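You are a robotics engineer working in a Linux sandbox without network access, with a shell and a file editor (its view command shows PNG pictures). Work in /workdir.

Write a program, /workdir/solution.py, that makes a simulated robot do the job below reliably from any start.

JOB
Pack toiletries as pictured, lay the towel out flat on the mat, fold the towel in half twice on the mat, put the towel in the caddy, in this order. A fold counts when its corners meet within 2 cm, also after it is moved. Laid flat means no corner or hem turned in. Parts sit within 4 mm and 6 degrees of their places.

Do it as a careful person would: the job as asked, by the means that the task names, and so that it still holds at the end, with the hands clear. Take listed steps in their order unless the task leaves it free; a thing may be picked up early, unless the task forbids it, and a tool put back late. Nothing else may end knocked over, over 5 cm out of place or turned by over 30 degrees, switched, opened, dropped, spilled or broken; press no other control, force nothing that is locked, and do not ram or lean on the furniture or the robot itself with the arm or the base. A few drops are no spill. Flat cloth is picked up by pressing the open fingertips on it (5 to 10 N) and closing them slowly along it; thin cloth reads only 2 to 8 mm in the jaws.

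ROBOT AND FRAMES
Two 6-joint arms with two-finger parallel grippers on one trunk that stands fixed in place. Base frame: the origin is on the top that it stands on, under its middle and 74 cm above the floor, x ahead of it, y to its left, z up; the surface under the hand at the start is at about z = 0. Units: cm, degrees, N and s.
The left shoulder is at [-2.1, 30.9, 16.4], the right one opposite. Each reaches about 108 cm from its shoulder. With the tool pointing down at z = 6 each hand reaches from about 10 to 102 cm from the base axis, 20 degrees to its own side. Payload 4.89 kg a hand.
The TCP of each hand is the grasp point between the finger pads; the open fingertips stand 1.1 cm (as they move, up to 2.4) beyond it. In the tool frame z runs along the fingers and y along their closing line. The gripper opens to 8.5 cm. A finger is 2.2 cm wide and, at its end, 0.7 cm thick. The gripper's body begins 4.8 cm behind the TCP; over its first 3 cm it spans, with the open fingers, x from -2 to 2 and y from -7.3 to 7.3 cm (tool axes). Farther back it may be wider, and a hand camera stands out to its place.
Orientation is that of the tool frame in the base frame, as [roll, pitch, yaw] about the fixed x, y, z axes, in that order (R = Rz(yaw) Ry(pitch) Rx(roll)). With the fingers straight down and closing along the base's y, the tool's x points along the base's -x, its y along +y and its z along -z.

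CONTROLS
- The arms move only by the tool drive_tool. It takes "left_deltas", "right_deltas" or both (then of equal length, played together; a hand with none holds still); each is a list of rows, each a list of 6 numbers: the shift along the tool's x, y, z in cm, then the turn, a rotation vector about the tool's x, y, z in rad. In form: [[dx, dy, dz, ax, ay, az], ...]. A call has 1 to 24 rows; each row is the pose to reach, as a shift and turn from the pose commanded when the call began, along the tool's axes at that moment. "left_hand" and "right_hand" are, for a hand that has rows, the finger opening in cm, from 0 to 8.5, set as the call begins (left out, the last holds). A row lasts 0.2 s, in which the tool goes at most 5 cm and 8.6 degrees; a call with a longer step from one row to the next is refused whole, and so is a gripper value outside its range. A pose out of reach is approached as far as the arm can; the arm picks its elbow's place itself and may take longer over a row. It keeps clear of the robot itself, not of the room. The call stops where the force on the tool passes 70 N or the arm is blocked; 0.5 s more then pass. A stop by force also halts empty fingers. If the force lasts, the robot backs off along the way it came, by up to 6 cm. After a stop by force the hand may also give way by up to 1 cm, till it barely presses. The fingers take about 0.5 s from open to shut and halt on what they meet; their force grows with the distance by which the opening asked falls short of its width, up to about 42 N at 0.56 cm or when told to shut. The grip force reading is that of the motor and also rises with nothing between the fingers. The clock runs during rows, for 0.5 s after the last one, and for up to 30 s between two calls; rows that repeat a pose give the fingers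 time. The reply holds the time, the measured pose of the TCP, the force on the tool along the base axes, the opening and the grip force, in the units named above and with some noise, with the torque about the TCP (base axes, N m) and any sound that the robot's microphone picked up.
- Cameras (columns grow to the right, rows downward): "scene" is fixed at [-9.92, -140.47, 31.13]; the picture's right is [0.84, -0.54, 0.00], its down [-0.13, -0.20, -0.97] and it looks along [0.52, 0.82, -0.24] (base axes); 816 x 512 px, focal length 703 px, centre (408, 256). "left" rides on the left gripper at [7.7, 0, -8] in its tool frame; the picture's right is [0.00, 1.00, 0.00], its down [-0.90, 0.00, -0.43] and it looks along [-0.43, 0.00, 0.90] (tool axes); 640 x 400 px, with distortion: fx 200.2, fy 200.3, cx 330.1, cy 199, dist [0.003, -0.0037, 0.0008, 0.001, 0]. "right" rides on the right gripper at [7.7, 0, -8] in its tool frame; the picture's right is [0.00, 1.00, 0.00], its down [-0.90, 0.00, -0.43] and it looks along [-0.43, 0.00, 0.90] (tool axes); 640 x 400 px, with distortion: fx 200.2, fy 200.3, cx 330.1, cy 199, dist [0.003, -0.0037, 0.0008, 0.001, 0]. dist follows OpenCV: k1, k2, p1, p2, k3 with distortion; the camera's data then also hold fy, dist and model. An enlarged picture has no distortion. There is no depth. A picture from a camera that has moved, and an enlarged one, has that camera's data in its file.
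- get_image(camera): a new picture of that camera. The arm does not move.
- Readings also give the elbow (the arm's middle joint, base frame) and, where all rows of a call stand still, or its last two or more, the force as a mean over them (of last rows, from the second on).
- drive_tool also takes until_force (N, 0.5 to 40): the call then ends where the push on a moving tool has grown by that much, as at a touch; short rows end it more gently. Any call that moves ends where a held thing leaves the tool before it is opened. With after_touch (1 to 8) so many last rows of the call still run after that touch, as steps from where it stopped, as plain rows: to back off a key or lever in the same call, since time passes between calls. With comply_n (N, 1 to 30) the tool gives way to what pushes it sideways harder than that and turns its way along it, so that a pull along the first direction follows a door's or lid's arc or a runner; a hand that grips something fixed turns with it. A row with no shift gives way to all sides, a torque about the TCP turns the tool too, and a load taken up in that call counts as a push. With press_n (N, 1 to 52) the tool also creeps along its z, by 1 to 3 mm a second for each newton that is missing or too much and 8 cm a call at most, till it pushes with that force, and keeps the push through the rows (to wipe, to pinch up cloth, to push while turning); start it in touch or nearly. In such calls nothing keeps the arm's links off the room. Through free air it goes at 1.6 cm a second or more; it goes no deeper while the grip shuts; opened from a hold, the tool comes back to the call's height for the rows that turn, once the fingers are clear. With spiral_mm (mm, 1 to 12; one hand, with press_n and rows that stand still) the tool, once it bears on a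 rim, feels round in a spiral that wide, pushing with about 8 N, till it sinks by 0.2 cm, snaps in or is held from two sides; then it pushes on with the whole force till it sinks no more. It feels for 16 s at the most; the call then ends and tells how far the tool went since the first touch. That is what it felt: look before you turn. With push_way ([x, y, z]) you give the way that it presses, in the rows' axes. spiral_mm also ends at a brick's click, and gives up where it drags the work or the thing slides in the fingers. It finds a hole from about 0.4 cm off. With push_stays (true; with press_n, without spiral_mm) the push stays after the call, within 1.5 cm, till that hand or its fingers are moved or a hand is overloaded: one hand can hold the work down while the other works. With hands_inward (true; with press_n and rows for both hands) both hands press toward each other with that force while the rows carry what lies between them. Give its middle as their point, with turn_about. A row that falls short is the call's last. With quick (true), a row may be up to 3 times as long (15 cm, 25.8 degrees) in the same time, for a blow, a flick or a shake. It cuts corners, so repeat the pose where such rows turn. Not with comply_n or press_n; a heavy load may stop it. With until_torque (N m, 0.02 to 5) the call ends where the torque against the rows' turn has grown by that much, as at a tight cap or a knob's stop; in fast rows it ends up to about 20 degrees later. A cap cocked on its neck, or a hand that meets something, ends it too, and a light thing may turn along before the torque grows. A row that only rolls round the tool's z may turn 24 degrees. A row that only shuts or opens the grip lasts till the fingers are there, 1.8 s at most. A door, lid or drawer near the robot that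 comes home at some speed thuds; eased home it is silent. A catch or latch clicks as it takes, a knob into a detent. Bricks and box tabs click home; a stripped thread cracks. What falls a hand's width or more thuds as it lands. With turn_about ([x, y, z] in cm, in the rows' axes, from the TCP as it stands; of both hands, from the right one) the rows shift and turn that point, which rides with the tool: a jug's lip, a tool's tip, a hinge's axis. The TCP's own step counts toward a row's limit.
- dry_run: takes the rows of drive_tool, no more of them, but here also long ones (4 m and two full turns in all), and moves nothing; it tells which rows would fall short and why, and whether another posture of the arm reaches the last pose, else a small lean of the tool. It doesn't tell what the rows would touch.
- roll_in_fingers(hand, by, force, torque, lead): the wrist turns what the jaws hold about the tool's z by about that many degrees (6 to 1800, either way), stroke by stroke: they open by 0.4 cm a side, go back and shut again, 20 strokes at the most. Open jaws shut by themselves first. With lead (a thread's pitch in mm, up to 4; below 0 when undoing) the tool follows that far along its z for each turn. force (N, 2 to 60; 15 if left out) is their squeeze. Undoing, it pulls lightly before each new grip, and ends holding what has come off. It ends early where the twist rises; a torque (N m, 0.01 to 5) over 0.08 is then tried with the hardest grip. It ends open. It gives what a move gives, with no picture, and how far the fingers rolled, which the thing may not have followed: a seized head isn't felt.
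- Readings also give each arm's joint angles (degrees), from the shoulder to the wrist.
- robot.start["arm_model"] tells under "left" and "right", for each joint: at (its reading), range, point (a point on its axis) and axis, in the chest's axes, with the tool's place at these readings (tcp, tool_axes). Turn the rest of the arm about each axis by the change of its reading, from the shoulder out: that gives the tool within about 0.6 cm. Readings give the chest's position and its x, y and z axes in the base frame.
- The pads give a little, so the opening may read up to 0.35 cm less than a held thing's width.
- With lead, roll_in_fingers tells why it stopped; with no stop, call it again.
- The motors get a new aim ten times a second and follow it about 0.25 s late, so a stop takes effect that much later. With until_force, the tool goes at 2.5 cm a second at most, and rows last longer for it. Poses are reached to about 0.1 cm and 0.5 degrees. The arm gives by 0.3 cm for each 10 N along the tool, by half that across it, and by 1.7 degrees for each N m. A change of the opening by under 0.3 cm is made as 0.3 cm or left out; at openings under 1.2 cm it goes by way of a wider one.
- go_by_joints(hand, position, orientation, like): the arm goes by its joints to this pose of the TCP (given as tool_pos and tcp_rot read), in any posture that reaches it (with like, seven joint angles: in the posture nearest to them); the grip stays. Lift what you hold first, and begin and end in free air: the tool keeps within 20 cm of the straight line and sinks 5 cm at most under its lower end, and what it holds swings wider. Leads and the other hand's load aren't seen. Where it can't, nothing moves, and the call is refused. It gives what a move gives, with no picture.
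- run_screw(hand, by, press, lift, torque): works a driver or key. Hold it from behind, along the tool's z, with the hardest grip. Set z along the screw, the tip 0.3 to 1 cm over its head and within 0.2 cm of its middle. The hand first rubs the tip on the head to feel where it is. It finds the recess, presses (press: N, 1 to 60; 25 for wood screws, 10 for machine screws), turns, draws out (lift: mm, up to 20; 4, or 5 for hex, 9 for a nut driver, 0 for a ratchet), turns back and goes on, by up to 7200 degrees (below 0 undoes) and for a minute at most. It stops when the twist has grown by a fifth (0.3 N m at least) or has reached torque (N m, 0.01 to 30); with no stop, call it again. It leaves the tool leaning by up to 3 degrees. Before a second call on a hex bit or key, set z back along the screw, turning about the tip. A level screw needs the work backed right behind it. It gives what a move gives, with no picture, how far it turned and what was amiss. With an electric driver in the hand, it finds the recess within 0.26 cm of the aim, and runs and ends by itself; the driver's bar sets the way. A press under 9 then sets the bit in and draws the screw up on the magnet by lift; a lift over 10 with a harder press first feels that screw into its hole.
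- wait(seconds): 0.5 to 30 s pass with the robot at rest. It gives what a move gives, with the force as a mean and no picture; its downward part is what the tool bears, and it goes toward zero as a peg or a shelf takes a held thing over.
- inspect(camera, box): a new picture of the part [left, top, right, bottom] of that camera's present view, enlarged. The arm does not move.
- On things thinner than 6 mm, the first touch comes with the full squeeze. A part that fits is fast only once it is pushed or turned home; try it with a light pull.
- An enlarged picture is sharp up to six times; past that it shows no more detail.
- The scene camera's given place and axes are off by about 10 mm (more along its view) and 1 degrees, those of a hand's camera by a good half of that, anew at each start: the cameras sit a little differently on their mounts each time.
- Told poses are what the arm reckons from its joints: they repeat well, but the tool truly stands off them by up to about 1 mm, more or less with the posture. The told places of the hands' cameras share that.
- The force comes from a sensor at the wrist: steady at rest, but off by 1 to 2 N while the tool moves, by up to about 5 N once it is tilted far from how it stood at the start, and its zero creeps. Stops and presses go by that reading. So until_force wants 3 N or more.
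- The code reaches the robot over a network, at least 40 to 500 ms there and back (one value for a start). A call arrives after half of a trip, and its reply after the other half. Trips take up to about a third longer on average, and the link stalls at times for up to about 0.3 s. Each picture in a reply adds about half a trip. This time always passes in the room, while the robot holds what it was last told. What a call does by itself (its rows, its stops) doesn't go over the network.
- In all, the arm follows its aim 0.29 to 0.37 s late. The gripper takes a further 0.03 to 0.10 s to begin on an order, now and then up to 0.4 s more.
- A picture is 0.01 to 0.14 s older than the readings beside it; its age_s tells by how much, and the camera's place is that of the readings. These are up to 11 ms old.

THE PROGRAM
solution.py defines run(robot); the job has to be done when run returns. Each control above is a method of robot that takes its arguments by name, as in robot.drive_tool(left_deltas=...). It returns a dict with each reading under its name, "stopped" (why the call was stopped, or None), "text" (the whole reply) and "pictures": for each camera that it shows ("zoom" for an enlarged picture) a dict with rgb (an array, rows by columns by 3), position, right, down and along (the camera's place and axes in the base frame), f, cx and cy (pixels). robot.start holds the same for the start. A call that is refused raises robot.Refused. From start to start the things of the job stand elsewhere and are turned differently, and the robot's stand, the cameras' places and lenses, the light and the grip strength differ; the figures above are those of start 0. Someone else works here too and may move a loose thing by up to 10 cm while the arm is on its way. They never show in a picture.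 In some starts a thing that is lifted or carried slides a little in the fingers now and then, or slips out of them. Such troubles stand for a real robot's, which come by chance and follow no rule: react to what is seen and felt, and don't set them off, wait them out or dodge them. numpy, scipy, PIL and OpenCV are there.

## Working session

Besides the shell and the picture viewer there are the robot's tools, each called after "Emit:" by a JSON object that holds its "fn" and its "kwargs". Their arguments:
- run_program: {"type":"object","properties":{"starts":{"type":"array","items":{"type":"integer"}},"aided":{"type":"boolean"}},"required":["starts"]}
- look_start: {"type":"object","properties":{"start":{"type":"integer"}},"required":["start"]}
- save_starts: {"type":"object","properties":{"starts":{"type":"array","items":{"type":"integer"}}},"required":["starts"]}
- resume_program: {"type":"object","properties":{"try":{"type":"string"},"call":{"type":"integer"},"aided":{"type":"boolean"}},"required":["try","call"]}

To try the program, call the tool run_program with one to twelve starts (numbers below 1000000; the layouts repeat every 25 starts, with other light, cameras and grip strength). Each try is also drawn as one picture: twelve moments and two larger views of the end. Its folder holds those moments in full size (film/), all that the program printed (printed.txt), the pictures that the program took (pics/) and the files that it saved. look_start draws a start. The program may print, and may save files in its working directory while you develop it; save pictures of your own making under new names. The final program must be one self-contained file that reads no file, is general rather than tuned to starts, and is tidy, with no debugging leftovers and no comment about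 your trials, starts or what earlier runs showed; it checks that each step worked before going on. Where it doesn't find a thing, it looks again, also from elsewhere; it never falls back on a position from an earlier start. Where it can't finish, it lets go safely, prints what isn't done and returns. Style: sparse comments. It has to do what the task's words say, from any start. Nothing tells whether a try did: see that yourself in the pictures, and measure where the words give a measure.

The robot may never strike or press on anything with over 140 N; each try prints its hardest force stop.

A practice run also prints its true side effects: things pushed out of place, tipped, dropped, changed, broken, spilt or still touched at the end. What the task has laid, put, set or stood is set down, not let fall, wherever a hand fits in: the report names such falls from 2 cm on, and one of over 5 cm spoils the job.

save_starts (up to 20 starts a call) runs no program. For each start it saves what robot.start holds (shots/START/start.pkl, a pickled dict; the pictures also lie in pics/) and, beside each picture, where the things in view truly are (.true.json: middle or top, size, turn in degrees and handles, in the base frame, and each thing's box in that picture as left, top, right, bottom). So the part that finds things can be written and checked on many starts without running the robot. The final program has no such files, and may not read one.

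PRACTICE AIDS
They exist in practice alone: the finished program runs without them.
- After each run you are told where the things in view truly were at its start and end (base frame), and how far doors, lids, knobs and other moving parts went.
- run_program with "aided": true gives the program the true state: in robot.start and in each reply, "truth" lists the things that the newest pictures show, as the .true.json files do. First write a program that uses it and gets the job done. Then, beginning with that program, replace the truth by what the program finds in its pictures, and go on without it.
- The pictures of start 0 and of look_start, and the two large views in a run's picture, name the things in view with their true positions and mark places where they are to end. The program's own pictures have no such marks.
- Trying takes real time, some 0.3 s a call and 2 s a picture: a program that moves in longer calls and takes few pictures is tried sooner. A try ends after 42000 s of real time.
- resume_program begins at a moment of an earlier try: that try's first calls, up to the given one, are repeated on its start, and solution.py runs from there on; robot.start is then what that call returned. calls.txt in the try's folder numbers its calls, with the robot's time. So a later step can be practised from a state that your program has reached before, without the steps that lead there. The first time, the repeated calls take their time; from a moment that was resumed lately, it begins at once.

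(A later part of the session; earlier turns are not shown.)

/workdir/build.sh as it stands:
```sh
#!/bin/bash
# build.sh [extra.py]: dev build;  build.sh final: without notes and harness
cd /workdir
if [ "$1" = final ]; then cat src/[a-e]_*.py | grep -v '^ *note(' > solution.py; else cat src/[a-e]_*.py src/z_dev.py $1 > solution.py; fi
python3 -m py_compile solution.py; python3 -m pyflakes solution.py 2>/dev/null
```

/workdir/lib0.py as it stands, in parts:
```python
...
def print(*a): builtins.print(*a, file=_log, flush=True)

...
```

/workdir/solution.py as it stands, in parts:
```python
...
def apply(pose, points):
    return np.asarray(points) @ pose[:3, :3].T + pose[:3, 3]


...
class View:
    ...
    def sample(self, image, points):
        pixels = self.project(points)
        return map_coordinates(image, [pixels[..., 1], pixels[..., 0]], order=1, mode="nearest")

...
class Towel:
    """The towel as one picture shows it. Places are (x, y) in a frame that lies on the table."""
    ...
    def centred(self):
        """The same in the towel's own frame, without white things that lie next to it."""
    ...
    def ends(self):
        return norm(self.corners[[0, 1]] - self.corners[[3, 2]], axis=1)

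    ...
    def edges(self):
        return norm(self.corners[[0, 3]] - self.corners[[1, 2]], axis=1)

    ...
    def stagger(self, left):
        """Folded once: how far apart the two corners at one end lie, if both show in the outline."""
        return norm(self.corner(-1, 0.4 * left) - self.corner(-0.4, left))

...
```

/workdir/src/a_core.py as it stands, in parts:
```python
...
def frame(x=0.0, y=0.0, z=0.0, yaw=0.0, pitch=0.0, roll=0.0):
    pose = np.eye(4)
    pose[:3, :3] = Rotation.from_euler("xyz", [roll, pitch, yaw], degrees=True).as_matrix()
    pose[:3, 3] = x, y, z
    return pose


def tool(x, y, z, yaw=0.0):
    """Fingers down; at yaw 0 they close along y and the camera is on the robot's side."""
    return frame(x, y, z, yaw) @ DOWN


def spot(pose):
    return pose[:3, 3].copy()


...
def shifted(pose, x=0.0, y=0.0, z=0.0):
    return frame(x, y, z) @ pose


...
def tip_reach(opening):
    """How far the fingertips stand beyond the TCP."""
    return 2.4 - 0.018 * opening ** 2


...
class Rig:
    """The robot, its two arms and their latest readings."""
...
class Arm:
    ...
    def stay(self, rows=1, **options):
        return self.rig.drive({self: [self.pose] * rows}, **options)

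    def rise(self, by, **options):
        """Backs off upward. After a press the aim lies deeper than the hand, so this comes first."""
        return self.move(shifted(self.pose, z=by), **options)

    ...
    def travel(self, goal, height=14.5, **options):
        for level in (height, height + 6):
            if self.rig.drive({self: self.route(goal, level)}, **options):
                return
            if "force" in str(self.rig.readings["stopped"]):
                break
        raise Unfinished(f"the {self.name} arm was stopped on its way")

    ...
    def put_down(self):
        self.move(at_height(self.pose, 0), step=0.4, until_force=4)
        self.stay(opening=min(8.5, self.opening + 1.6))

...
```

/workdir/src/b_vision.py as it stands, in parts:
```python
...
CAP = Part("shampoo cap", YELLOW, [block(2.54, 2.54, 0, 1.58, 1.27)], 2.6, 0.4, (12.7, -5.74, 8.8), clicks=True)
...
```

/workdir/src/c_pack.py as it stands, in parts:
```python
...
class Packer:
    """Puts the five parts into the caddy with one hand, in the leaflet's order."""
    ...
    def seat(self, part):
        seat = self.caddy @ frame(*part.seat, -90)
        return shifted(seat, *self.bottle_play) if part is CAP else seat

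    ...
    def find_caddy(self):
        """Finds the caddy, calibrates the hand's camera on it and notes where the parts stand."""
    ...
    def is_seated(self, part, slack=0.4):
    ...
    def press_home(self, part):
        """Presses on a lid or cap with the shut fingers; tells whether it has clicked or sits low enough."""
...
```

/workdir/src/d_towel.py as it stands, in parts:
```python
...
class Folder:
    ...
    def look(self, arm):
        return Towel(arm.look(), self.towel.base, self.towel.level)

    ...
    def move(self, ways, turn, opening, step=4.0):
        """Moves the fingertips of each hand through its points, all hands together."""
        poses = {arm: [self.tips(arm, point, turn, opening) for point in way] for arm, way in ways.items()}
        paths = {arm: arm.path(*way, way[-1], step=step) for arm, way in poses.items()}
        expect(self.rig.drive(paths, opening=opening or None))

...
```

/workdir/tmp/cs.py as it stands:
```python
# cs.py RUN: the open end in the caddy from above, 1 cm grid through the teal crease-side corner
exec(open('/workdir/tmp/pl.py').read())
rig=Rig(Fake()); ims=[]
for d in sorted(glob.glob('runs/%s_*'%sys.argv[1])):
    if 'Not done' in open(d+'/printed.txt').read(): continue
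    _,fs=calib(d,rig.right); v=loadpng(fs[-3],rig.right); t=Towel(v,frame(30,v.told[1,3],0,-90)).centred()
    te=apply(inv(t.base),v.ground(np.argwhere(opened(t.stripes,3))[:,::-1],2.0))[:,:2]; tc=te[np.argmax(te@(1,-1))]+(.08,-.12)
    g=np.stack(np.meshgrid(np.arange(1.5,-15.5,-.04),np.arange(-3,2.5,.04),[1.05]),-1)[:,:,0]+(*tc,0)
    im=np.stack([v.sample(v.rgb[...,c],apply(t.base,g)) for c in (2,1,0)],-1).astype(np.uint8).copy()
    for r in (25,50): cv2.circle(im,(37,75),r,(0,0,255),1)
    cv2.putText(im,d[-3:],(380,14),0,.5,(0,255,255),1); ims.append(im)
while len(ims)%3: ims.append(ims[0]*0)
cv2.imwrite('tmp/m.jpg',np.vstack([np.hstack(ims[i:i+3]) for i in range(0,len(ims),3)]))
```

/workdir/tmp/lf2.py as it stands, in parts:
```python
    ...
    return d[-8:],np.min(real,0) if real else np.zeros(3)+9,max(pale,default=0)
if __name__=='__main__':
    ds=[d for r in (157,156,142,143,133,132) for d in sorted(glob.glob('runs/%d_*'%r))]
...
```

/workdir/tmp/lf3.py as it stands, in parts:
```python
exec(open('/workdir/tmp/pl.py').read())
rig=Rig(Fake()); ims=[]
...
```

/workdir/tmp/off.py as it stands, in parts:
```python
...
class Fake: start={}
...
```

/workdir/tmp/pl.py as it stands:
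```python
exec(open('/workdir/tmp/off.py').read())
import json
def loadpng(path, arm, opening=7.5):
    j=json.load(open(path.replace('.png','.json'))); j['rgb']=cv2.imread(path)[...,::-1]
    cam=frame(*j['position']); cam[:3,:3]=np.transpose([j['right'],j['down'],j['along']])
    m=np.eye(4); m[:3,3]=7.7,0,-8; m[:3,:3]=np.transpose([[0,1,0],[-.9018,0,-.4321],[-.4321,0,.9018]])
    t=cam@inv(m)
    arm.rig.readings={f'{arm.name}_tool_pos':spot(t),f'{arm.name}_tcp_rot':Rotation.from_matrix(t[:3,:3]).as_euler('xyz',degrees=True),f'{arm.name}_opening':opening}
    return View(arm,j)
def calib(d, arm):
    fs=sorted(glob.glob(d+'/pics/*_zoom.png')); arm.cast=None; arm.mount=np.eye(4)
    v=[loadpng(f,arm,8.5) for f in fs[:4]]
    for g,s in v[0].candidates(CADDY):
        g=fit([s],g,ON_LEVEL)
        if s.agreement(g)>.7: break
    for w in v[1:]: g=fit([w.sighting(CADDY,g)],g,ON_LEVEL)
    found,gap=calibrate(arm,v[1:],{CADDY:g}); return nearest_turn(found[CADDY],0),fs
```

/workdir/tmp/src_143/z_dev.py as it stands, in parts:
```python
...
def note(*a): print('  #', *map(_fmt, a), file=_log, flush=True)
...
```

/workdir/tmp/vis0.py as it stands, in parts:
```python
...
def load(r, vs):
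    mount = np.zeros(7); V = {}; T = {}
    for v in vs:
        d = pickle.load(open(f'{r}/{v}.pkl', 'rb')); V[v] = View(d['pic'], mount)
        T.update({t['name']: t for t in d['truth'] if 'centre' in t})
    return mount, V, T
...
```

Emit:
{"fn": "run_program", "kwargs": {"starts": [824,825,826,827,828,829,830,831,832,833,834,835]}}

```text
start 824: the program ran to its end; ended at 494 s after 228 calls; force stops 0; side effects: none; picture: runs/163_start824/film.png
truly, at the start (base frame, cm): caddy middle [34.4, -61.9, 1.6], turned -93.0 degrees; soap dish middle [29.7, -38.5, 1.3], turned -90.0 degrees; pink soap middle [38.2, -38.5, 1.6], turned -85.0 degrees; travel shampoo middle [44.3, -46.5, 5.1], turned 0.0 degrees; soap dish lid middle [46.5, -38.4, 1.5], turned -90.0 degrees; shampoo cap middle [33.3, -46.6, 1.3], turned 90.0 degrees; towel middle [37.8, 11.1, 0.5], its own corners [[23.9, 33.9, 0.9], [24.3, -10.3, 0.4], [51.9, -10.5, 0.4], [49.6, 30.0, 0.4]], 100% lying open; mat top [38.5, -3.0, 0.2], turned -90.0 degrees; caddy top [29.7, -61.7, 0.4], turned -93.0 degrees; white toiletry tray middle [38.2, -41.0, 0.6], turned -90.0 degrees
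truly, at the end (base frame, cm): caddy middle [34.4, -62.0, 1.6], turned -94.0 degrees; soap dish middle [47.4, -59.0, 1.3], turned -94.0 degrees; pink soap middle [47.4, -59.0, 2.0], turned -94.0 degrees; travel shampoo middle [46.8, -68.5, 5.1], turned -94.0 degrees; soap dish lid middle [47.4, -59.0, 2.6], turned -94.0 degrees; shampoo cap middle [46.8, -68.5, 9.5], turned 86.0 degrees; towel middle [29.0, -62.4, 1.7], its own corners [[19.7, -54.8, 2.5], [20.1, -55.0, 0.7], [19.5, -54.6, 1.4], [19.2, -55.1, 1.9]], 27% lying open; mat top [38.5, -3.0, 0.2], turned -90.0 degrees; caddy top [29.7, -61.7, 0.4], turned -94.0 degrees; emergency lantern middle [47.3, 46.4, 7.5], turned -90.0 degrees; wifi router middle [48.1, 57.8, 7.3], turned -90.0 degrees; mosquito trap middle [46.8, 34.4, 6.8], turned -88.0 degrees; green lead middle [32.0, 43.8, 0.2]; caddy leaflet middle [64.6, -52.0, 13.3], turned -90.0 degrees; green small plug middle [34.2, 58.5, 0.5], turned 0.0 degrees; green wide plug middle [29.8, 58.7, 0.5], turned 0.0 degrees

start 825: the program ran to its end; ended at 460 s after 214 calls; force stops 0; side effects: none; picture: runs/163_start825/film.png
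truly, at the start (base frame, cm): caddy middle [29.4, -91.4, 1.6], turned -90.0 degrees; soap dish middle [29.2, -68.5, 1.3], turned -92.0 degrees; pink soap middle [37.7, -68.8, 1.6], turned -87.0 degrees; travel shampoo middle [43.5, -77.0, 5.1], turned -2.0 degrees; soap dish lid middle [46.0, -69.0, 1.5], turned -92.0 degrees; shampoo cap middle [32.5, -76.7, 1.3], turned 88.0 degrees; towel middle [33.1, -20.3, 0.4], its own corners [[21.3, 3.8, 0.3], [17.3, -40.1, 0.5], [44.6, -43.6, 0.4], [48.3, -0.3, 0.3]], 100% lying open; mat top [38.5, -33.0, 0.2], turned -90.0 degrees; caddy top [24.7, -91.4, 0.4], turned -90.0 degrees; mosquito trap middle [47.0, 4.5, 6.8], turned -90.0 degrees; emergency lantern middle [47.3, 16.4, 7.5], turned -90.0 degrees; green lead middle [32.0, 13.8, 0.2]; white toiletry tray middle [37.7, -71.3, 0.6], turned -92.0 degrees; yellow lead middle [22.5, 10.3, 0.2]; wifi router middle [48.1, 27.8, 7.3], turned -90.0 degrees; yellow small plug middle [24.7, 24.2, 0.6], turned 0.0 degrees
truly, at the end (base frame, cm): caddy middle [29.4, -91.5, 1.6], turned -90.0 degrees; soap dish middle [42.1, -87.8, 1.3], turned -90.0 degrees; pink soap middle [42.2, -87.9, 2.0], turned -91.0 degrees; travel shampoo middle [42.0, -97.4, 5.1], turned -91.0 degrees; soap dish lid middle [42.1, -87.8, 2.6], turned -90.0 degrees; shampoo cap middle [42.0, -97.4, 9.5], turned 86.0 degrees; towel middle [24.8, -91.8, 1.7], its own corners [[14.7, -85.0, 2.4], [15.2, -85.2, 0.7], [14.7, -84.8, 1.3], [14.5, -85.1, 1.8]], 26% lying open; mat top [38.5, -33.0, 0.2], turned -90.0 degrees; caddy top [24.7, -91.5, 0.4], turned -90.0 degrees; charging chart middle [63.9, 39.0, 18.7], turned -90.0 degrees; battery pack middle [47.1, 61.2, 6.9], turned -90.0 degrees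; wifi router middle [48.1, 27.8, 7.3], turned -90.0 degrees; caddy leaflet middle [64.6, -82.0, 13.3], turned -90.0 degrees; green small plug middle [34.2, 28.5, 0.5], turned 0.0 degrees; green wide plug middle [29.8, 28.7, 0.5], turned 0.0 degrees; yellow small plug middle [24.7, 24.2, 0.6], turned 0.0 degrees

start 826: the program ran to its end; ended at 478 s after 218 calls; force stops 0; side effects: none; picture: runs/163_start826/film.png
truly, at the start (base frame, cm): caddy middle [33.5, -93.0, 1.6], turned -91.0 degrees; soap dish middle [27.0, -69.8, 1.3], turned -86.0 degrees; pink soap middle [35.5, -69.3, 1.6], turned -81.0 degrees; travel shampoo middle [42.0, -77.0, 5.1], turned 4.0 degrees; soap dish lid middle [43.8, -68.8, 1.5], turned -86.0 degrees; shampoo cap middle [31.0, -77.7, 1.3], turned 94.0 degrees; towel middle [33.3, -21.4, 0.4], its own corners [[19.5, 1.6, 0.7], [19.1, -42.4, 0.4], [46.6, -43.8, 0.4], [46.9, -0.2, 0.3]], 100% lying open; mat top [38.5, -33.0, 0.2], turned -90.0 degrees; caddy top [28.8, -92.9, 0.4], turned -91.0 degrees; mosquito trap middle [47.0, 4.5, 6.8], turned -90.0 degrees; emergency lantern middle [47.3, 16.4, 7.5], turned -90.0 degrees; green lead middle [32.0, 13.8, 0.2]; yellow lead middle [22.5, 10.3, 0.2]; white toiletry tray middle [35.7, -71.8, 0.6], turned -86.0 degrees; wifi router middle [48.1, 27.8, 7.3], turned -90.0 degrees; yellow small plug middle [24.7, 24.2, 0.6], turned 0.0 degrees
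truly, at the end (base frame, cm): caddy middle [33.6, -93.1, 1.6], turned -91.0 degrees; soap dish middle [46.4, -89.6, 1.3], turned -91.0 degrees; pink soap middle [46.4, -89.7, 2.0], turned -91.0 degrees; travel shampoo middle [46.2, -99.2, 5.1], turned -91.0 degrees; soap dish lid middle [46.4, -89.6, 2.6], turned -91.0 degrees; shampoo cap middle [46.2, -99.2, 9.5], turned 92.0 degrees; towel middle [28.7, -93.7, 1.7], its own corners [[19.8, -86.2, 2.4], [19.7, -86.4, 0.7], [19.2, -86.2, 1.3], [18.8, -86.4, 1.8]], 27% lying open; mat top [38.5, -33.0, 0.2], turned -90.0 degrees; caddy top [28.9, -93.0, 0.4], turned -91.0 degrees; charging chart middle [63.9, 39.0, 18.7], turned -90.0 degrees; battery pack middle [47.1, 61.2, 6.9], turned -90.0 degrees; caddy leaflet middle [63.7, -81.9, 13.3], turned -92.0 degrees; wifi router middle [48.1, 27.8, 7.3], turned -90.0 degrees; green small plug middle [34.2, 28.5, 0.5], turned 0.0 degrees; green wide plug middle [29.8, 28.6, 0.5], turned 0.0 degrees; yellow small plug middle [24.7, 24.2, 0.6], turned 0.0 degrees

start 827: the program ran to its end; ended at 447 s after 230 calls; force stops 0; side effects: none; picture: runs/163_start827/film.png
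truly, at the start (base frame, cm): caddy middle [32.4, -62.6, 1.6], turned -88.0 degrees; soap dish middle [29.8, -39.4, 1.3], turned -90.0 degrees; pink soap middle [38.3, -39.4, 1.6], turned -85.0 degrees; travel shampoo middle [44.3, -47.5, 5.1], turned 0.0 degrees; soap dish lid middle [46.6, -39.4, 1.5], turned -90.0 degrees; shampoo cap middle [33.3, -47.5, 1.3], turned 90.0 degrees; towel middle [38.0, 10.5, 0.4], its own corners [[29.3, 35.7, 0.7], [20.0, -7.4, 0.4], [46.8, -14.0, 0.4], [54.9, 29.1, 1.0]], 100% lying open; mat top [38.5, -3.0, 0.2], turned -90.0 degrees; caddy top [27.7, -62.7, 0.4], turned -88.0 degrees; white toiletry tray middle [38.3, -41.9, 0.6], turned -90.0 degrees
truly, at the end (base frame, cm): caddy middle [32.3, -62.5, 1.6], turned -88.0 degrees; soap dish middle [45.0, -58.2, 1.3], turned -88.0 degrees; pink soap middle [45.0, -58.2, 2.0], turned -88.0 degrees; travel shampoo middle [45.2, -67.7, 5.1], turned -88.0 degrees; soap dish lid middle [45.0, -58.2, 2.6], turned -88.0 degrees; shampoo cap middle [45.2, -67.7, 9.5], turned 93.0 degrees; towel middle [27.1, -63.4, 1.7], its own corners [[16.9, -56.9, 2.4], [17.3, -57.1, 0.7], [17.0, -56.7, 1.3], [16.4, -57.3, 1.8]], 26% lying open; mat top [38.5, -3.0, 0.2], turned -90.0 degrees; caddy top [27.6, -62.7, 0.4], turned -88.0 degrees; emergency lantern middle [47.3, 46.4, 7.5], turned -90.0 degrees; mosquito trap middle [46.3, 34.9, 6.8], turned -84.0 degrees; wifi router middle [48.1, 57.8, 7.3], turned -90.0 degrees; green lead middle [32.0, 43.8, 0.2]; caddy leaflet middle [64.6, -52.0, 13.3], turned -90.0 degrees; light switch rocker middle [73.5, -85.0, 45.3], turned to 7.0 degrees (shut -7.0, open 7.0); yellow lead middle [22.5, 40.3, 0.2]
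truly, parts that move: light switch rocker turns from -7 (shut) to 7 (open) degrees: 7 at the start, 7 to 7 on the way, 7 at the end

start 828: the program ran to its end; ended at 508 s after 237 calls; force stops 0; side effects: none; picture: runs/163_start828/film.png
truly, at the start (base frame, cm): caddy middle [36.1, -41.2, 1.6], turned -90.0 degrees; soap dish middle [32.0, -18.7, 1.3], turned -90.0 degrees; pink soap middle [40.5, -18.7, 1.6], turned -85.0 degrees; travel shampoo middle [46.5, -26.8, 5.1], turned 0.0 degrees; soap dish lid middle [48.8, -18.7, 1.5], turned -90.0 degrees; shampoo cap middle [35.5, -26.8, 1.3], turned 90.0 degrees; towel middle [37.9, 29.8, 0.4], its own corners [[21.8, 51.1, 1.0], [26.3, 7.3, 0.4], [53.8, 9.3, 0.4], [48.1, 50.4, 0.3]], 100% lying open; mat top [38.5, 17.0, 0.2], turned -90.0 degrees; caddy top [31.4, -41.2, 0.4], turned -90.0 degrees; caddy leaflet middle [64.6, -32.0, 13.3], turned -90.0 degrees; white toiletry tray middle [40.5, -21.2, 0.6], turned -90.0 degrees
truly, at the end (base frame, cm): caddy middle [36.1, -41.3, 1.6], turned -90.0 degrees; soap dish middle [48.9, -37.4, 1.3], turned -90.0 degrees; pink soap middle [48.9, -37.5, 2.0], turned -90.0 degrees; travel shampoo middle [48.9, -47.0, 5.1], turned -90.0 degrees; soap dish lid middle [48.9, -37.4, 2.6], turned -90.0 degrees; shampoo cap middle [48.9, -47.0, 9.5], turned 90.0 degrees; towel middle [31.6, -41.5, 1.6], its own corners [[21.2, -34.9, 2.3], [21.7, -35.1, 0.7], [21.2, -34.9, 1.2], [21.1, -35.5, 1.8]], 27% lying open; mat top [38.5, 17.0, 0.2], turned -90.0 degrees; caddy top [31.4, -41.3, 0.4], turned -90.0 degrees; emergency lantern middle [47.3, 66.4, 7.5], turned -90.0 degrees; mosquito trap middle [46.6, 55.2, 6.8], turned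 -94.0 degrees; caddy leaflet middle [64.6, -32.0, 13.3], turned -90.0 degrees; wifi router middle [48.1, 77.8, 7.3], turned -90.0 degrees; green lead middle [32.0, 63.8, 0.2]; charging chart middle [63.9, 89.0, 18.7], turned -90.0 degrees; white toiletry tray middle [40.5, -21.2, 0.6], turned -90.0 degrees

start 829: the program ran to its end; ended at 454 s after 218 calls; force stops 0; side effects: none; picture: runs/163_start829/film.png
truly, at the start (base frame, cm): caddy middle [35.3, -51.2, 1.6], turned -92.0 degrees; soap dish middle [31.5, -28.5, 1.3], turned -90.0 degrees; pink soap middle [40.0, -28.5, 1.6], turned -85.0 degrees; travel shampoo middle [46.0, -36.6, 5.1], turned 0.0 degrees; soap dish lid middle [48.3, -28.5, 1.5], turned -90.0 degrees; shampoo cap middle [35.0, -36.6, 1.3], turned 90.0 degrees; towel middle [33.2, 20.2, 0.4], its own corners [[20.4, 43.8, 0.5], [18.2, -0.3, 0.4], [45.7, -2.5, 0.4], [47.0, 40.6, 0.1]], 100% lying open; mat top [38.5, 7.0, 0.2], turned -90.0 degrees; caddy top [30.6, -51.0, 0.4], turned -92.0 degrees; caddy leaflet middle [64.6, -42.0, 13.3], turned -90.0 degrees; white toiletry tray middle [40.0, -31.0, 0.6], turned -90.0 degrees
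truly, at the end (base frame, cm): caddy middle [35.5, -51.2, 1.6], turned -92.0 degrees; soap dish middle [48.3, -47.9, 1.3], turned -92.0 degrees; pink soap middle [48.4, -48.0, 2.0], turned -93.0 degrees; travel shampoo middle [47.9, -57.5, 5.1], turned -93.0 degrees; soap dish lid middle [48.3, -47.9, 2.6], turned -92.0 degrees; shampoo cap middle [47.9, -57.5, 9.5], turned 87.0 degrees; towel middle [31.4, -51.4, 1.6], its own corners [[21.5, -44.2, 2.4], [22.2, -44.1, 0.7], [21.5, -44.2, 1.3], [21.4, -44.3, 1.8]], 26% lying open; mat top [38.5, 7.0, 0.2], turned -90.0 degrees; caddy top [30.8, -51.1, 0.4], turned -92.0 degrees; emergency lantern middle [47.3, 56.4, 7.5], turned -90.0 degrees; mosquito trap middle [46.8, 44.5, 6.8], turned -91.0 degrees; caddy leaflet middle [64.6, -42.0, 13.3], turned -90.0 degrees; green lead middle [32.0, 53.8, 0.2]; yellow lead middle [22.5, 50.3, 0.2]; charging chart middle [63.8, 79.0, 18.7], turned -90.0 degrees; white toiletry tray middle [40.0, -31.0, 0.6], turned -90.0 degrees

start 830: the program ran to its end; ended at 524 s after 213 calls; force stops 0; side effects: none; picture: runs/163_start830/film.png
truly, at the start (base frame, cm): caddy middle [36.5, -41.8, 1.6], turned -90.0 degrees; soap dish middle [31.5, -18.5, 1.3], turned -90.0 degrees; pink soap middle [40.0, -18.5, 1.6], turned -85.0 degrees; travel shampoo middle [46.0, -26.6, 5.1], turned 0.0 degrees; soap dish lid middle [48.3, -18.5, 1.5], turned -90.0 degrees; shampoo cap middle [35.0, -26.6, 1.3], turned 90.0 degrees; towel middle [32.9, 29.8, 0.4], its own corners [[20.5, 53.7, 0.5], [17.4, 9.7, 0.5], [44.8, 6.7, 0.4], [47.3, 49.9, 0.4]], 100% lying open; mat top [38.5, 17.0, 0.2], turned -90.0 degrees; caddy top [31.8, -41.8, 0.4],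 turned -90.0 degrees; caddy leaflet middle [64.7, -31.9, 13.3], turned -90.0 degrees; white toiletry tray middle [40.0, -21.0, 0.6], turned -90.0 degrees
truly, at the end (base frame, cm): caddy middle [36.5, -41.8, 1.6], turned -90.0 degrees; soap dish middle [49.1, -38.0, 1.3], turned -90.0 degrees; pink soap middle [49.1, -38.0, 2.0], turned -90.0 degrees; travel shampoo middle [49.2, -47.6, 5.1], turned -90.0 degrees; soap dish lid middle [49.1, -38.0, 2.6], turned -90.0 degrees; shampoo cap middle [49.2, -47.6, 9.5], turned 89.0 degrees; towel middle [31.2, -42.2, 1.6], its own corners [[21.1, -35.5, 2.5], [21.5, -36.1, 0.7], [21.0, -35.5, 1.3], [20.2, -35.9, 1.8]], 27% lying open; mat top [38.5, 17.0, 0.2], turned -90.0 degrees; caddy top [31.8, -41.8, 0.4], turned -90.0 degrees; emergency lantern middle [47.3, 66.4, 7.5], turned -90.0 degrees; wifi router middle [48.1, 77.8, 7.3], turned -90.0 degrees; mosquito trap middle [47.0, 54.5, 6.8], turned -90.0 degrees; caddy leaflet middle [64.7, -31.9, 13.3], turned -90.0 degrees; green lead middle [32.0, 63.8, 0.2]; green small plug middle [34.2, 78.5, 0.5], turned 0.0 degrees; charging chart middle [63.8, 89.0, 18.7], turned -90.0 degrees

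start 831: the program ran to its end; ended at 469 s after 212 calls; force stops 0; side effects: none; picture: runs/163_start831/film.png
truly, at the start (base frame, cm): caddy middle [34.5, -92.2, 1.6], turned -89.0 degrees; soap dish middle [30.7, -69.4, 1.3], turned -89.0 degrees; pink soap middle [39.2, -69.3, 1.6], turned -84.0 degrees; travel shampoo middle [45.3, -77.4, 5.1], turned 1.0 degrees; soap dish lid middle [47.5, -69.3, 1.5], turned -89.0 degrees; shampoo cap middle [34.3, -77.5, 1.3], turned 91.0 degrees; towel middle [34.6, -21.3, 0.4], its own corners [[21.6, 2.2, 1.0], [19.6, -41.8, 0.4], [47.1, -44.2, 0.4], [49.1, -0.2, 0.3]], 100% lying open; mat top [38.5, -33.0, 0.2], turned -90.0 degrees; caddy top [29.8, -92.3, 0.4], turned -89.0 degrees; mosquito trap middle [47.0, 4.5, 6.8], turned -90.0 degrees; emergency lantern middle [47.3, 16.4, 7.5], turned -90.0 degrees; green lead middle [32.0, 13.8, 0.2]; yellow lead middle [22.5, 10.3, 0.2]; white toiletry tray middle [39.2, -71.8, 0.6], turned -89.0 degrees; wifi router middle [48.1, 27.8, 7.3], turned -90.0 degrees
truly, at the end (base frame, cm): caddy middle [34.5, -92.3, 1.6], turned -89.0 degrees; soap dish middle [47.2, -88.3, 1.3], turned -90.0 degrees; pink soap middle [47.1, -88.3, 2.0], turned -90.0 degrees; travel shampoo middle [47.2, -97.9, 5.1], turned -90.0 degrees; soap dish lid middle [47.2, -88.3, 2.6], turned -90.0 degrees; shampoo cap middle [47.2, -98.0, 9.7], turned 91.0 degrees; towel middle [30.0, -92.6, 1.7], its own corners [[20.0, -86.2, 2.5], [20.3, -86.0, 0.7], [19.9, -85.6, 1.5], [19.5, -86.1, 1.9]], 26% lying open; mat top [38.5, -33.0, 0.2], turned -90.0 degrees; caddy top [29.8, -92.3, 0.4], turned -89.0 degrees; charging chart middle [63.9, 39.0, 18.7],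 turned -90.0 degrees; battery pack middle [47.1, 61.2, 6.9], turned -90.0 degrees; caddy leaflet middle [64.6, -82.0, 13.3], turned -90.0 degrees; wifi router middle [48.1, 27.8, 7.3], turned -90.0 degrees; green small plug middle [34.2, 28.5, 0.5], turned 0.0 degrees; green wide plug middle [29.8, 28.7, 0.5], turned 0.0 degrees; yellow small plug middle [24.7, 24.2, 0.6], turned 0.0 degrees

start 832: the program ran to its end; ended at 445 s after 213 calls; force stops 0; side effects: none; picture: runs/163_start832/film.png
truly, at the start (base frame, cm): caddy middle [36.3, -43.5, 1.6], turned -89.0 degrees; soap dish middle [28.3, -19.2, 1.3], turned -95.0 degrees; pink soap middle [36.8, -19.9, 1.6], turned -90.0 degrees; travel shampoo middle [42.1, -28.5, 5.1], turned -5.0 degrees; soap dish lid middle [45.1, -20.6, 1.5], turned -95.0 degrees; shampoo cap middle [31.1, -27.6, 1.3], turned 85.0 degrees; towel middle [36.8, 28.9, 0.4], its own corners [[23.5, 52.1, 1.0], [22.3, 8.1, 0.4], [49.8, 6.4, 0.4], [50.6, 49.8, 0.5]], 100% lying open; mat top [38.5, 17.0, 0.2], turned -90.0 degrees; caddy top [31.6, -43.6, 0.4], turned -89.0 degrees; caddy leaflet middle [64.6, -32.0, 13.3], turned -90.0 degrees; mosquito trap middle [47.0, 54.5, 6.8], turned -90.0 degrees; white toiletry tray middle [36.6, -22.4, 0.6], turned -95.0 degrees
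truly, at the end (base frame, cm): caddy middle [36.3, -43.6, 1.6], turned -89.0 degrees; soap dish middle [48.9, -39.6, 1.3], turned -89.0 degrees; pink soap middle [48.9, -39.6, 2.0], turned -90.0 degrees; travel shampoo middle [49.0, -49.2, 5.1], turned -89.0 degrees; soap dish lid middle [48.9, -39.6, 2.6], turned -89.0 degrees; shampoo cap middle [49.0, -49.2, 9.5], turned 78.0 degrees; towel middle [31.5, -43.8, 1.6], its own corners [[21.4, -37.0, 2.2], [22.0, -37.4, 0.7], [21.4, -37.0, 1.2], [20.9, -37.3, 1.7]], 27% lying open; mat top [38.5, 17.0, 0.2], turned -90.0 degrees; caddy top [31.6, -43.7, 0.4], turned -89.0 degrees; mosquito trap middle [47.0, 54.5, 6.8], turned -90.0 degrees; green lead middle [32.0, 63.8, 0.2]; caddy leaflet middle [64.6, -32.0, 13.3], turned -90.0 degrees; charging chart middle [63.8, 89.0, 18.7], turned -90.0 degrees; white toiletry tray middle [36.6, -22.4, 0.6], turned -95.0 degrees

start 833: the program ran to its end; ended at 491 s after 209 calls; force stops 0; side effects: none; picture: runs/163_start833/film.png
truly, at the start (base frame, cm): caddy middle [31.1, -61.9, 1.6], turned -94.0 degrees; soap dish middle [31.5, -38.5, 1.3], turned -90.0 degrees; pink soap middle [40.0, -38.5, 1.6], turned -85.0 degrees; travel shampoo middle [46.0, -46.6, 5.1], turned 0.0 degrees; soap dish lid middle [48.3, -38.5, 1.5], turned -90.0 degrees; shampoo cap middle [35.0, -46.6, 1.3], turned 90.0 degrees; towel middle [37.8, 10.8, 0.5], its own corners [[23.0, 33.2, 1.0], [25.0, -10.7, 0.4], [52.3, -10.6, 0.4], [48.9, 29.9, 1.5]], 99% lying open; mat top [38.5, -3.0, 0.2], turned -90.0 degrees; caddy top [26.4, -61.5, 0.4], turned -94.0 degrees
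truly, at the end (base frame, cm): caddy middle [31.2, -61.9, 1.6], turned -94.0 degrees; soap dish middle [44.2, -59.1, 1.3], turned -94.0 degrees; pink soap middle [44.2, -59.2, 2.0], turned -95.0 degrees; travel shampoo middle [43.3, -68.6, 5.1], turned -94.0 degrees; soap dish lid middle [44.2, -59.1, 2.6], turned -94.0 degrees; shampoo cap middle [43.4, -68.6, 9.7], turned 85.0 degrees; towel middle [26.9, -62.1, 1.7], its own corners [[17.4, -54.5, 2.5], [17.8, -54.5, 0.7], [17.1, -54.3, 1.4], [17.2, -55.0, 1.9]], 27% lying open; mat top [38.5, -3.0, 0.2], turned -90.0 degrees; caddy top [26.5, -61.6, 0.4], turned -94.0 degrees; emergency lantern middle [47.3, 46.4, 7.5], turned -90.0 degrees; wifi router middle [48.1, 57.8, 7.3], turned -90.0 degrees; mosquito trap middle [47.0, 34.5, 6.8], turned -90.0 degrees; green lead middle [32.0, 43.8, 0.2]; yellow lead middle [22.5, 40.3, 0.2]; caddy leaflet middle [64.6, -52.0, 13.3], turned -90.0 degrees; light switch rocker middle [73.5, -85.0, 45.3], turned to 7.0 degrees (shut -7.0, open 7.0)
truly, parts that move: light switch rocker turns from -7 (shut) to 7 (open) degrees: 7 at the start, 7 to 7 on the way, 7 at the end

start 834: the program ran to its end; ended at 561 s after 233 calls; force stops 0; side effects: none; picture: runs/163_start834/film.png
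truly, at the start (base frame, cm): caddy middle [33.4, -92.8, 1.6], turned -93.0 degrees; soap dish middle [28.5, -68.5, 1.3], turned -91.0 degrees; pink soap middle [37.0, -68.7, 1.6], turned -86.0 degrees; travel shampoo middle [42.8, -76.9, 5.1], turned -1.0 degrees; soap dish lid middle [45.3, -68.9, 1.5], turned -91.0 degrees; shampoo cap middle [31.8, -76.7, 1.3], turned 89.0 degrees; towel middle [42.1, -21.4, 0.4], its own corners [[27.9, 1.2, 0.3], [28.6, -43.0, 0.4], [56.2, -43.2, 0.4], [54.9, 0.8, 0.8]], 100% lying open; mat top [38.5, -33.0, 0.2], turned -90.0 degrees; caddy top [28.7, -92.5, 0.4], turned -93.0 degrees; mosquito trap middle [46.7, 4.7, 6.8], turned -93.0 degrees; emergency lantern middle [47.3, 16.4, 7.5], turned -90.0 degrees; wifi router middle [48.1, 27.8, 7.3], turned -90.0 degrees; white toiletry tray middle [37.0, -71.2, 0.6], turned -91.0 degrees; green lead middle [32.0, 13.8, 0.2]
truly, at the end (base frame, cm): caddy middle [33.4, -92.8, 1.6], turned -93.0 degrees; soap dish middle [46.3, -89.7, 1.3], turned -94.0 degrees; travel shampoo middle [45.7, -99.3, 5.1], turned -94.0 degrees; soap dish lid middle [46.3, -89.7, 2.6], turned -94.0 degrees; shampoo cap middle [45.7, -99.3, 9.5], turned 85.0 degrees; towel middle [28.1, -93.1, 1.7], its own corners [[19.1, -85.4, 2.6], [19.2, -85.9, 0.7], [18.9, -85.6, 1.4], [18.0, -85.8, 1.9]], 27% lying open; mat top [38.5, -33.0, 0.2], turned -90.0 degrees; caddy top [28.7, -92.5, 0.4], turned -93.0 degrees; charging chart middle [63.9, 39.0, 18.7], turned -90.0 degrees; battery pack middle [47.1, 61.2, 6.9], turned -90.0 degrees; wifi router middle [48.1, 27.8, 7.3], turned -90.0 degrees; caddy leaflet middle [64.3, -81.9, 13.3], turned -90.0 degrees; green small plug middle [34.2,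 28.5, 0.5], turned 0.0 degrees; emergency lantern middle [47.3, 16.4, 7.5], turned -90.0 degrees; white toiletry tray middle [37.0, -71.2, 0.6], turned -91.0 degrees

start 835: the program ran to its end; ended at 562 s after 235 calls; force stops 0; side effects: none; picture: runs/163_start835/film.png
truly, at the start (base frame, cm): caddy middle [33.9, -93.4, 1.6], turned -89.0 degrees; soap dish middle [32.1, -69.2, 1.3], turned -90.0 degrees; pink soap middle [40.6, -69.3, 1.6], turned -85.0 degrees; travel shampoo middle [46.6, -77.4, 5.1], turned 0.0 degrees; soap dish lid middle [48.9, -69.3, 1.5], turned -90.0 degrees; shampoo cap middle [35.6, -77.4, 1.3], turned 90.0 degrees; towel middle [31.8, -20.9, 0.4], its own corners [[19.0, 2.7, 0.6], [16.7, -41.3, 0.4], [44.2, -43.8, 0.4], [46.3, -0.2, 0.3]], 100% lying open; mat top [38.5, -33.0, 0.2], turned -90.0 degrees; caddy top [29.2, -93.5, 0.4], turned -89.0 degrees; mosquito trap middle [47.0, 4.5, 6.8], turned -90.0 degrees; emergency lantern middle [47.3, 16.4, 7.5], turned -90.0 degrees; white toiletry tray middle [40.6, -71.8, 0.6], turned -90.0 degrees; green lead middle [32.0, 13.8, 0.2]; yellow lead middle [22.5, 10.3, 0.2]; wifi router middle [48.1, 27.8, 7.3], turned -90.0 degrees; yellow small plug middle [24.7, 24.2, 0.6], turned 0.0 degrees
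truly, at the end (base frame, cm): caddy middle [34.0, -93.5, 1.6], turned -90.0 degrees; soap dish middle [46.6, -89.6, 1.3], turned -90.0 degrees; pink soap middle [46.7, -89.6, 2.0], turned -90.0 degrees; travel shampoo middle [46.8, -99.2, 5.1], turned -90.0 degrees; soap dish lid middle [46.7, -89.6, 2.7], turned -90.0 degrees; shampoo cap middle [46.8, -99.2, 9.5], turned 91.0 degrees; towel middle [29.2, -94.6, 1.6], its own corners [[19.7, -87.4, 2.7], [19.8, -87.7, 0.7], [19.1, -87.4, 1.5], [18.8, -87.9, 2.0]], 27% lying open; mat top [38.5, -33.0, 0.2], turned -90.0 degrees; caddy top [29.3, -93.5, 0.4], turned -90.0 degrees; charging chart middle [63.9, 39.0, 18.7], turned -90.0 degrees; battery pack middle [47.1, 61.2, 6.9], turned -90.0 degrees; caddy leaflet middle [64.6, -82.0, 13.3], turned -90.0 degrees; wifi router middle [48.1, 27.8, 7.3], turned -90.0 degrees; green small plug middle [34.2, 28.5, 0.5], turned 0.0 degrees; green wide plug middle [29.8, 28.7, 0.5], turned 0.0 degrees; yellow small plug middle [24.7, 24.2, 0.6], turned 0.0 degrees
```

```bash
cd /workdir && cat runs/163_*/printed.txt; python3 tmp/cg2.py 163; python3 tmp/cs.py 163; grep -h -i -E "heard|snap|click" runs/154_start*/log.txt | sed -E 's/^[0-9]+ ([a-z_]+) .*o=([0-9.]+) g=.*(\{[^}]*\}) .*\[(.*)\]$/\1 \3 \4/' | sort | uniq -c | sort -rn | head
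```

```text
824 1.90>3.22; 825 1.50>1.62; 826 1.90>1.66; 827 1.54>3.32; 828 1.44>1.70; 829 1.74>1.94; 830 1.28>3.36; 831 1.98>1.62; 832 1.34>0.88; 833 1.74>2.00; 834 1.50>3.32; 835 1.84>1.82;
163 [1.64 2.21] [0.23 0.82]
     11 press_home {'press_n': 20} 'heard: snap'
     10 press_home {'press_n': 35} 'heard: snap'
      2 sink {'press_n': 12} 'heard: snap'
      1 place {'right_hand': 3.4} 'heard: snap'
```

View /workdir/tmp/m.jpg

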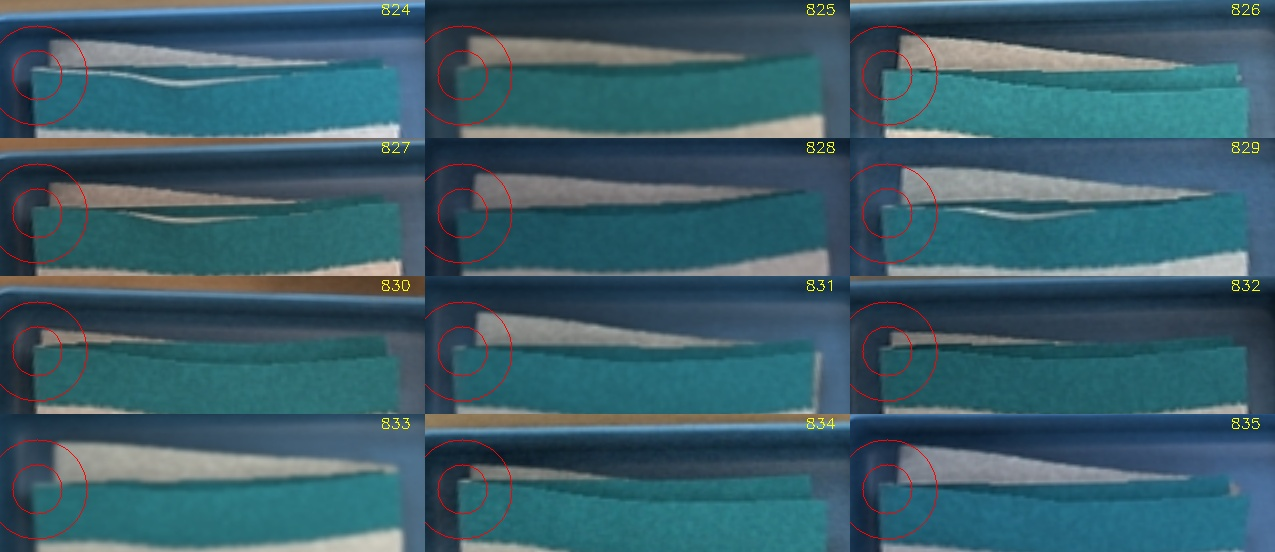

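```bash
cd /workdir && cat > tmp/x31.py <<'EOF'
def dev_run(robot):
    rig = Rig(robot); arm = rig.right
    p = Packer(arm); p.find_caddy()
    p.is_seated(CAP)
    s = p.seat(CAP)
    g = tool(*spot(s) + (0, 0, 0.6), -90) @ frame(z=-tip_reach(2.6))
    arm.travel(shifted(g, z=3), opening=4.5); arm.move(g, step=1); arm.stay(2, opening=1.9)
    arm.rise(0.8, step=0.3); arm.look(); note('LIFTED')
    arm.put_down(); arm.rise(4); p.is_seated(CAP)
    note('home', p.press_home(CAP)); p.is_seated(CAP)
EOF
./build.sh tmp/x31.py; tail -2 runs/163_start831/calls.txt runs/163_start833/calls.txt 2>/dev/null || for s in 831 833; do tail -n 1 runs/163_start$s/calls.txt; done
```

```text
212 469.2 s drive_tool
209 490.6 s drive_tool
```

Emit:
{"fn": "resume_program", "kwargs": {"try": "163_start833", "call": 120, "aided": true}}

```text
start 833: the program ran to its end; ended at 323 s after 31 calls; force stops 0; side effects: none; picture: runs/164_start833/film.png
truly, at the start (base frame, cm): caddy middle [31.1, -61.9, 1.6], turned -94.0 degrees; soap dish middle [31.5, -38.5, 1.3], turned -90.0 degrees; pink soap middle [40.0, -38.5, 1.6], turned -85.0 degrees; travel shampoo middle [46.0, -46.6, 5.1], turned 0.0 degrees; soap dish lid middle [48.3, -38.5, 1.5], turned -90.0 degrees; shampoo cap middle [35.0, -46.6, 1.3], turned 90.0 degrees; towel middle [37.8, 10.8, 0.5], its own corners [[23.0, 33.2, 1.0], [25.0, -10.7, 0.4], [52.3, -10.6, 0.4], [48.9, 29.9, 1.5]], 99% lying open; mat top [38.5, -3.0, 0.2], turned -90.0 degrees; caddy top [26.4, -61.5, 0.4], turned -94.0 degrees
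truly, at the end (base frame, cm): caddy middle [31.2, -62.0, 1.6], turned -94.0 degrees; soap dish middle [44.3, -59.1, 1.3], turned -94.0 degrees; pink soap middle [44.2, -59.3, 2.0], turned -95.0 degrees; travel shampoo middle [43.4, -68.6, 5.1], turned -94.0 degrees; soap dish lid middle [44.3, -59.1, 2.6], turned -94.0 degrees; shampoo cap middle [43.5, -68.6, 9.7], turned 85.0 degrees; towel middle [37.8, 10.8, 0.5], its own corners [[23.0, 33.2, 1.0], [25.0, -10.7, 0.4], [52.3, -10.6, 0.4], [48.9, 29.9, 1.5]], 99% lying open; mat top [38.5, -3.0, 0.2], turned -90.0 degrees; caddy top [26.5, -61.6, 0.4], turned -94.0 degrees; emergency lantern middle [47.3, 46.4, 7.5], turned -90.0 degrees; caddy leaflet middle [64.6, -52.0, 13.3], turned -90.0 degrees; wifi router middle [48.1, 57.8, 7.3], turned -90.0 degrees; mosquito trap middle [47.0, 34.5, 6.8], turned -90.0 degrees; green lead middle [32.0, 43.8, 0.2]; yellow lead middle [22.5, 40.3, 0.2]; yellow wide plug middle [20.3, 54.2, 0.5], turned 0.0 degrees
```

```bash
cd /workdir && grep -E "= (shampoo|travel)|LIFTED|home|heard|dev_run|push|top" runs/164_start833/log.txt | cut -c1-190; sed -n '88,121p' runs/163_start833/calls.txt | tr '\n' ';'
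```

```text
      = travel shampoo [43.3, -68.5, 5.1] -94.0 0
      = shampoo cap [43.4, -68.6, 9.7] 85.0 0
12 dev_run r t=292.4 p=[43.41, -68.63, 14.7] r=[-179.9, 0.1, 90.3] F=[-0.5, -0.8, -0.9] o=4.51 g=0.2 {'right_hand': 4.5}  
13 dev_run r t=294.4 p=[43.41, -68.63, 11.65] r=[179.6, -0.1, 89.9] F=[-0.7, -1.3, 0.0] o=4.51 g=0.2   
14 dev_run r t=296.0 p=[43.41, -68.62, 11.66] r=[179.6, 0.0, 89.9] F=[-0.7, -1.1, 0.0] o=2.6 g=21.7 {'right_hand': 1.9}  
      = travel shampoo [43.4, -68.5, 5.1] -94.0 0
      = travel shampoo [43.4, -68.5, 5.9] -94.0 0
      = shampoo cap [43.4, -68.6, 10.5] 85.0 0
w016_dev_run_r
  # LIFTED
      = travel shampoo [43.4, -68.5, 5.1] -94.0 0
      = shampoo cap [43.4, -68.6, 9.7] 85.0 0
      = travel shampoo [43.3, -68.5, 5.1] -94.0 0
22 press_home r t=307.1 p=[43.43, -74.33, 14.48] r=[-179.7, 0.0, 90.0] F=[-0.7, -0.5, -1.0] o=0.0 g=20.4 {'right_hand': 0.0}  
23 press_home r t=309.1 p=[43.41, -68.72, 14.54] r=[179.8, 0.0, 85.4] F=[-0.4, -0.9, -0.7] o=0.0 g=19.9   
24 press_home r t=311.7 p=[43.39, -68.72, 12.96] r=[179.8, -0.1, 85.4] F=[-0.6, -0.7, 0.2] o=0.0 g=17.9 {'until_force': 5} STOP row 8 (right hand): touch 
      = travel shampoo [43.4, -68.5, 5.1] -94.0 0
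  # top [-0.01 -0.04  0.18]
25 press_home r t=313.4 p=[43.45, -68.76, 12.9] r=[179.7, 0.0, 85.4] F=[-2.2, 1.0, 19.0] o=0.0 g=18.1 {'press_n': 20}  
      = travel shampoo [43.4, -68.6, 5.0] -95.0 0
      = shampoo cap [43.4, -68.6, 9.6] 85.0 0
  # push [ 0.05 -0.08  0.12]
26 press_home r t=315.2 p=[43.5, -68.8, 12.87] r=[179.5, 0.2, 85.4] F=[-3.2, 2.4, 35.3] o=0.0 g=18.5 {'press_n': 35}  
      = travel shampoo [43.4, -68.6, 5.0] -94.0 1
      = shampoo cap [43.5, -68.6, 9.6] 85.0 1
  # push [ 0.1  -0.12  0.09]
27 press_home r t=317.0 p=[43.59, -68.87, 12.86] r=[179.3, 0.2, 85.4] F=[-4.2, 4.8, 51.8] o=0.0 g=18.2 {'press_n': 52}  
      = travel shampoo [43.5, -68.7, 5.0] -94.0 1
      = shampoo cap [43.6, -68.7, 9.6] 85.0 1
  # push [ 0.19 -0.19  0.08]
28 press_home r t=318.8 p=[43.6, -68.9, 12.86] r=[179.3, 0.3, 85.4] F=[-3.8, 3.4, 51.4] o=0.0 g=17.8 {'press_n': 52}  
      = travel shampoo [43.5, -68.7, 5.0] -95.0 1
  # push [ 0.2  -0.22  0.08]
      = travel shampoo [43.4, -68.6, 5.1] -94.0 0
      = shampoo cap [43.5, -68.6, 9.7] 85.0 0
  # home True
88 192.9 s drive_tool;89 193.2 s inspect;90 196.5 s drive_tool;91 196.8 s inspect;92 199.2 s drive_tool;93 199.6 s inspect;94 201.8 s drive_tool;95 206.5 s drive_tool;96 206.8 s inspect;97 209.3 s drive_tool;98 210.9 s drive_tool;99 214.7 s drive_tool;100 215.0 s inspect;101 219.1 s drive_tool;102 222.3 s drive_tool;103 224.5 s drive_tool;104 226.7 s drive_tool;105 228.3 s drive_tool;106 230.3 s drive_tool;107 230.6 s inspect;108 236.3 s drive_tool;109 236.6 s inspect;110 240.6 s drive_tool;111 245.2 s drive_tool;112 245.5 s inspect;113 250.3 s drive_tool;114 250.7 s inspect;115 254.4 s drive_tool;116 254.8 s inspect;117 259.3 s drive_tool;118 263.5 s drive_tool;119 263.8 s inspect;120 266.2 s drive_tool;121 266.6 s inspect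;
```

```bash
cd /workdir && ./build.sh final; cmp solution.py tmp/final_163.py && echo identical; cat > tmp/stg.py <<'EOF'
exec(open('/workdir/tmp/pl.py').read())
from multiprocessing import Pool
rig=Rig(Fake())
def one(d):
    fs=sorted(glob.glob(d+'/pics/*_zoom.png')); got={}
    for p in fs[30:]:
        j=json.load(open(p.replace('.png','.json')))
        if not 35.5<j['position'][2]<36.5: continue
        rig.right.cast=None; rig.right.mount=np.eye(4)
        try: v=loadpng(p,rig.right,8.5); t=Towel(v,frame(38,v.told[1,3]-4)).centred()
        except Setback: continue
        got[t.folds]=(v,t)
    ims=[]; txt=d[-3:]
    for k in (0,1):
        v,t=got[k]
        g=np.stack(np.meshgrid(np.arange(23,-23,-.25) if k==0 else np.arange(10,-10,-.25),np.arange(32,-32,-.2),[t.level],indexing='ij'),-1)[:,:,0]
        ims.append(np.stack([v.sample(v.rgb[...,c],apply(t.base,g)) for c in (2,1,0)],-1).astype(np.uint8))
        txt+=' %s %s'%(t.ends.round(1),t.edges.round(1))
    txt+=' stagger %.1f %.1f'%(t.stagger(1),t.stagger(-1))
    im=np.vstack(ims).copy(); cv2.putText(im,d[-3:],(2,14),0,.5,(0,255,255),1)
    return im,txt
if __name__=='__main__':
    R=Pool(6).map(one,sorted(glob.glob('runs/%s_*'%sys.argv[1])))
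    print(*[r[1] for r in R],sep='\n')
    cv2.imwrite('tmp/m.jpg',np.vstack([np.hstack([r[0] for r in R[i:i+4]]) for i in range(0,12,4)]))
EOF
python3 tmp/stg.py 163
```

```text
identical
824 [26.9 27.3] [43.4 42.4] [13.2 13.7] [44.1 43.6] stagger 0.7 0.0
825 [27.1 26.7] [42.7 42.6] [13.7 13.6] [43.1 43.3] stagger 1.0 0.0
826 [26.8 27. ] [43.4 42.5] [13.7 13.7] [43.6 43.6] stagger 1.2 0.2
827 [27.5 27. ] [42.9 43. ] [13.3 13.7] [44.2 43.9] stagger 0.7 0.2
828 [26.6 26.7] [42.9 41.9] [13.2 13.4] [43.4 42.8] stagger 0.8 0.2
829 [27.3 27.2] [43.2 42.1] [13.2 13.5] [44.2 43.5] stagger 0.9 0.2
830 [28.2 28.1] [44.7 44. ] [14.3 14.4] [45.2 45.8] stagger 1.2 0.0
831 [27.6 27.2] [43.8 42.9] [12.6 13.7] [44.2 44.6] stagger 1.8 0.0
832 [26.6 26.8] [42.9 42.3] [12.8 13.5] [43.6 43.2] stagger 0.9 0.2
833 [27.3 27.5] [43.9 42.9] [13.4 13.7] [44.2 44.5] stagger 0.3 0.5
834 [27.8 27.7] [44.  44.6] [13.3 14. ] [44.8 45.1] stagger 1.2 0.4
835 [27.4 26.8] [43.2 43.1] [12.8 13.7] [43.7 44.4] stagger 1.3 0.0
```

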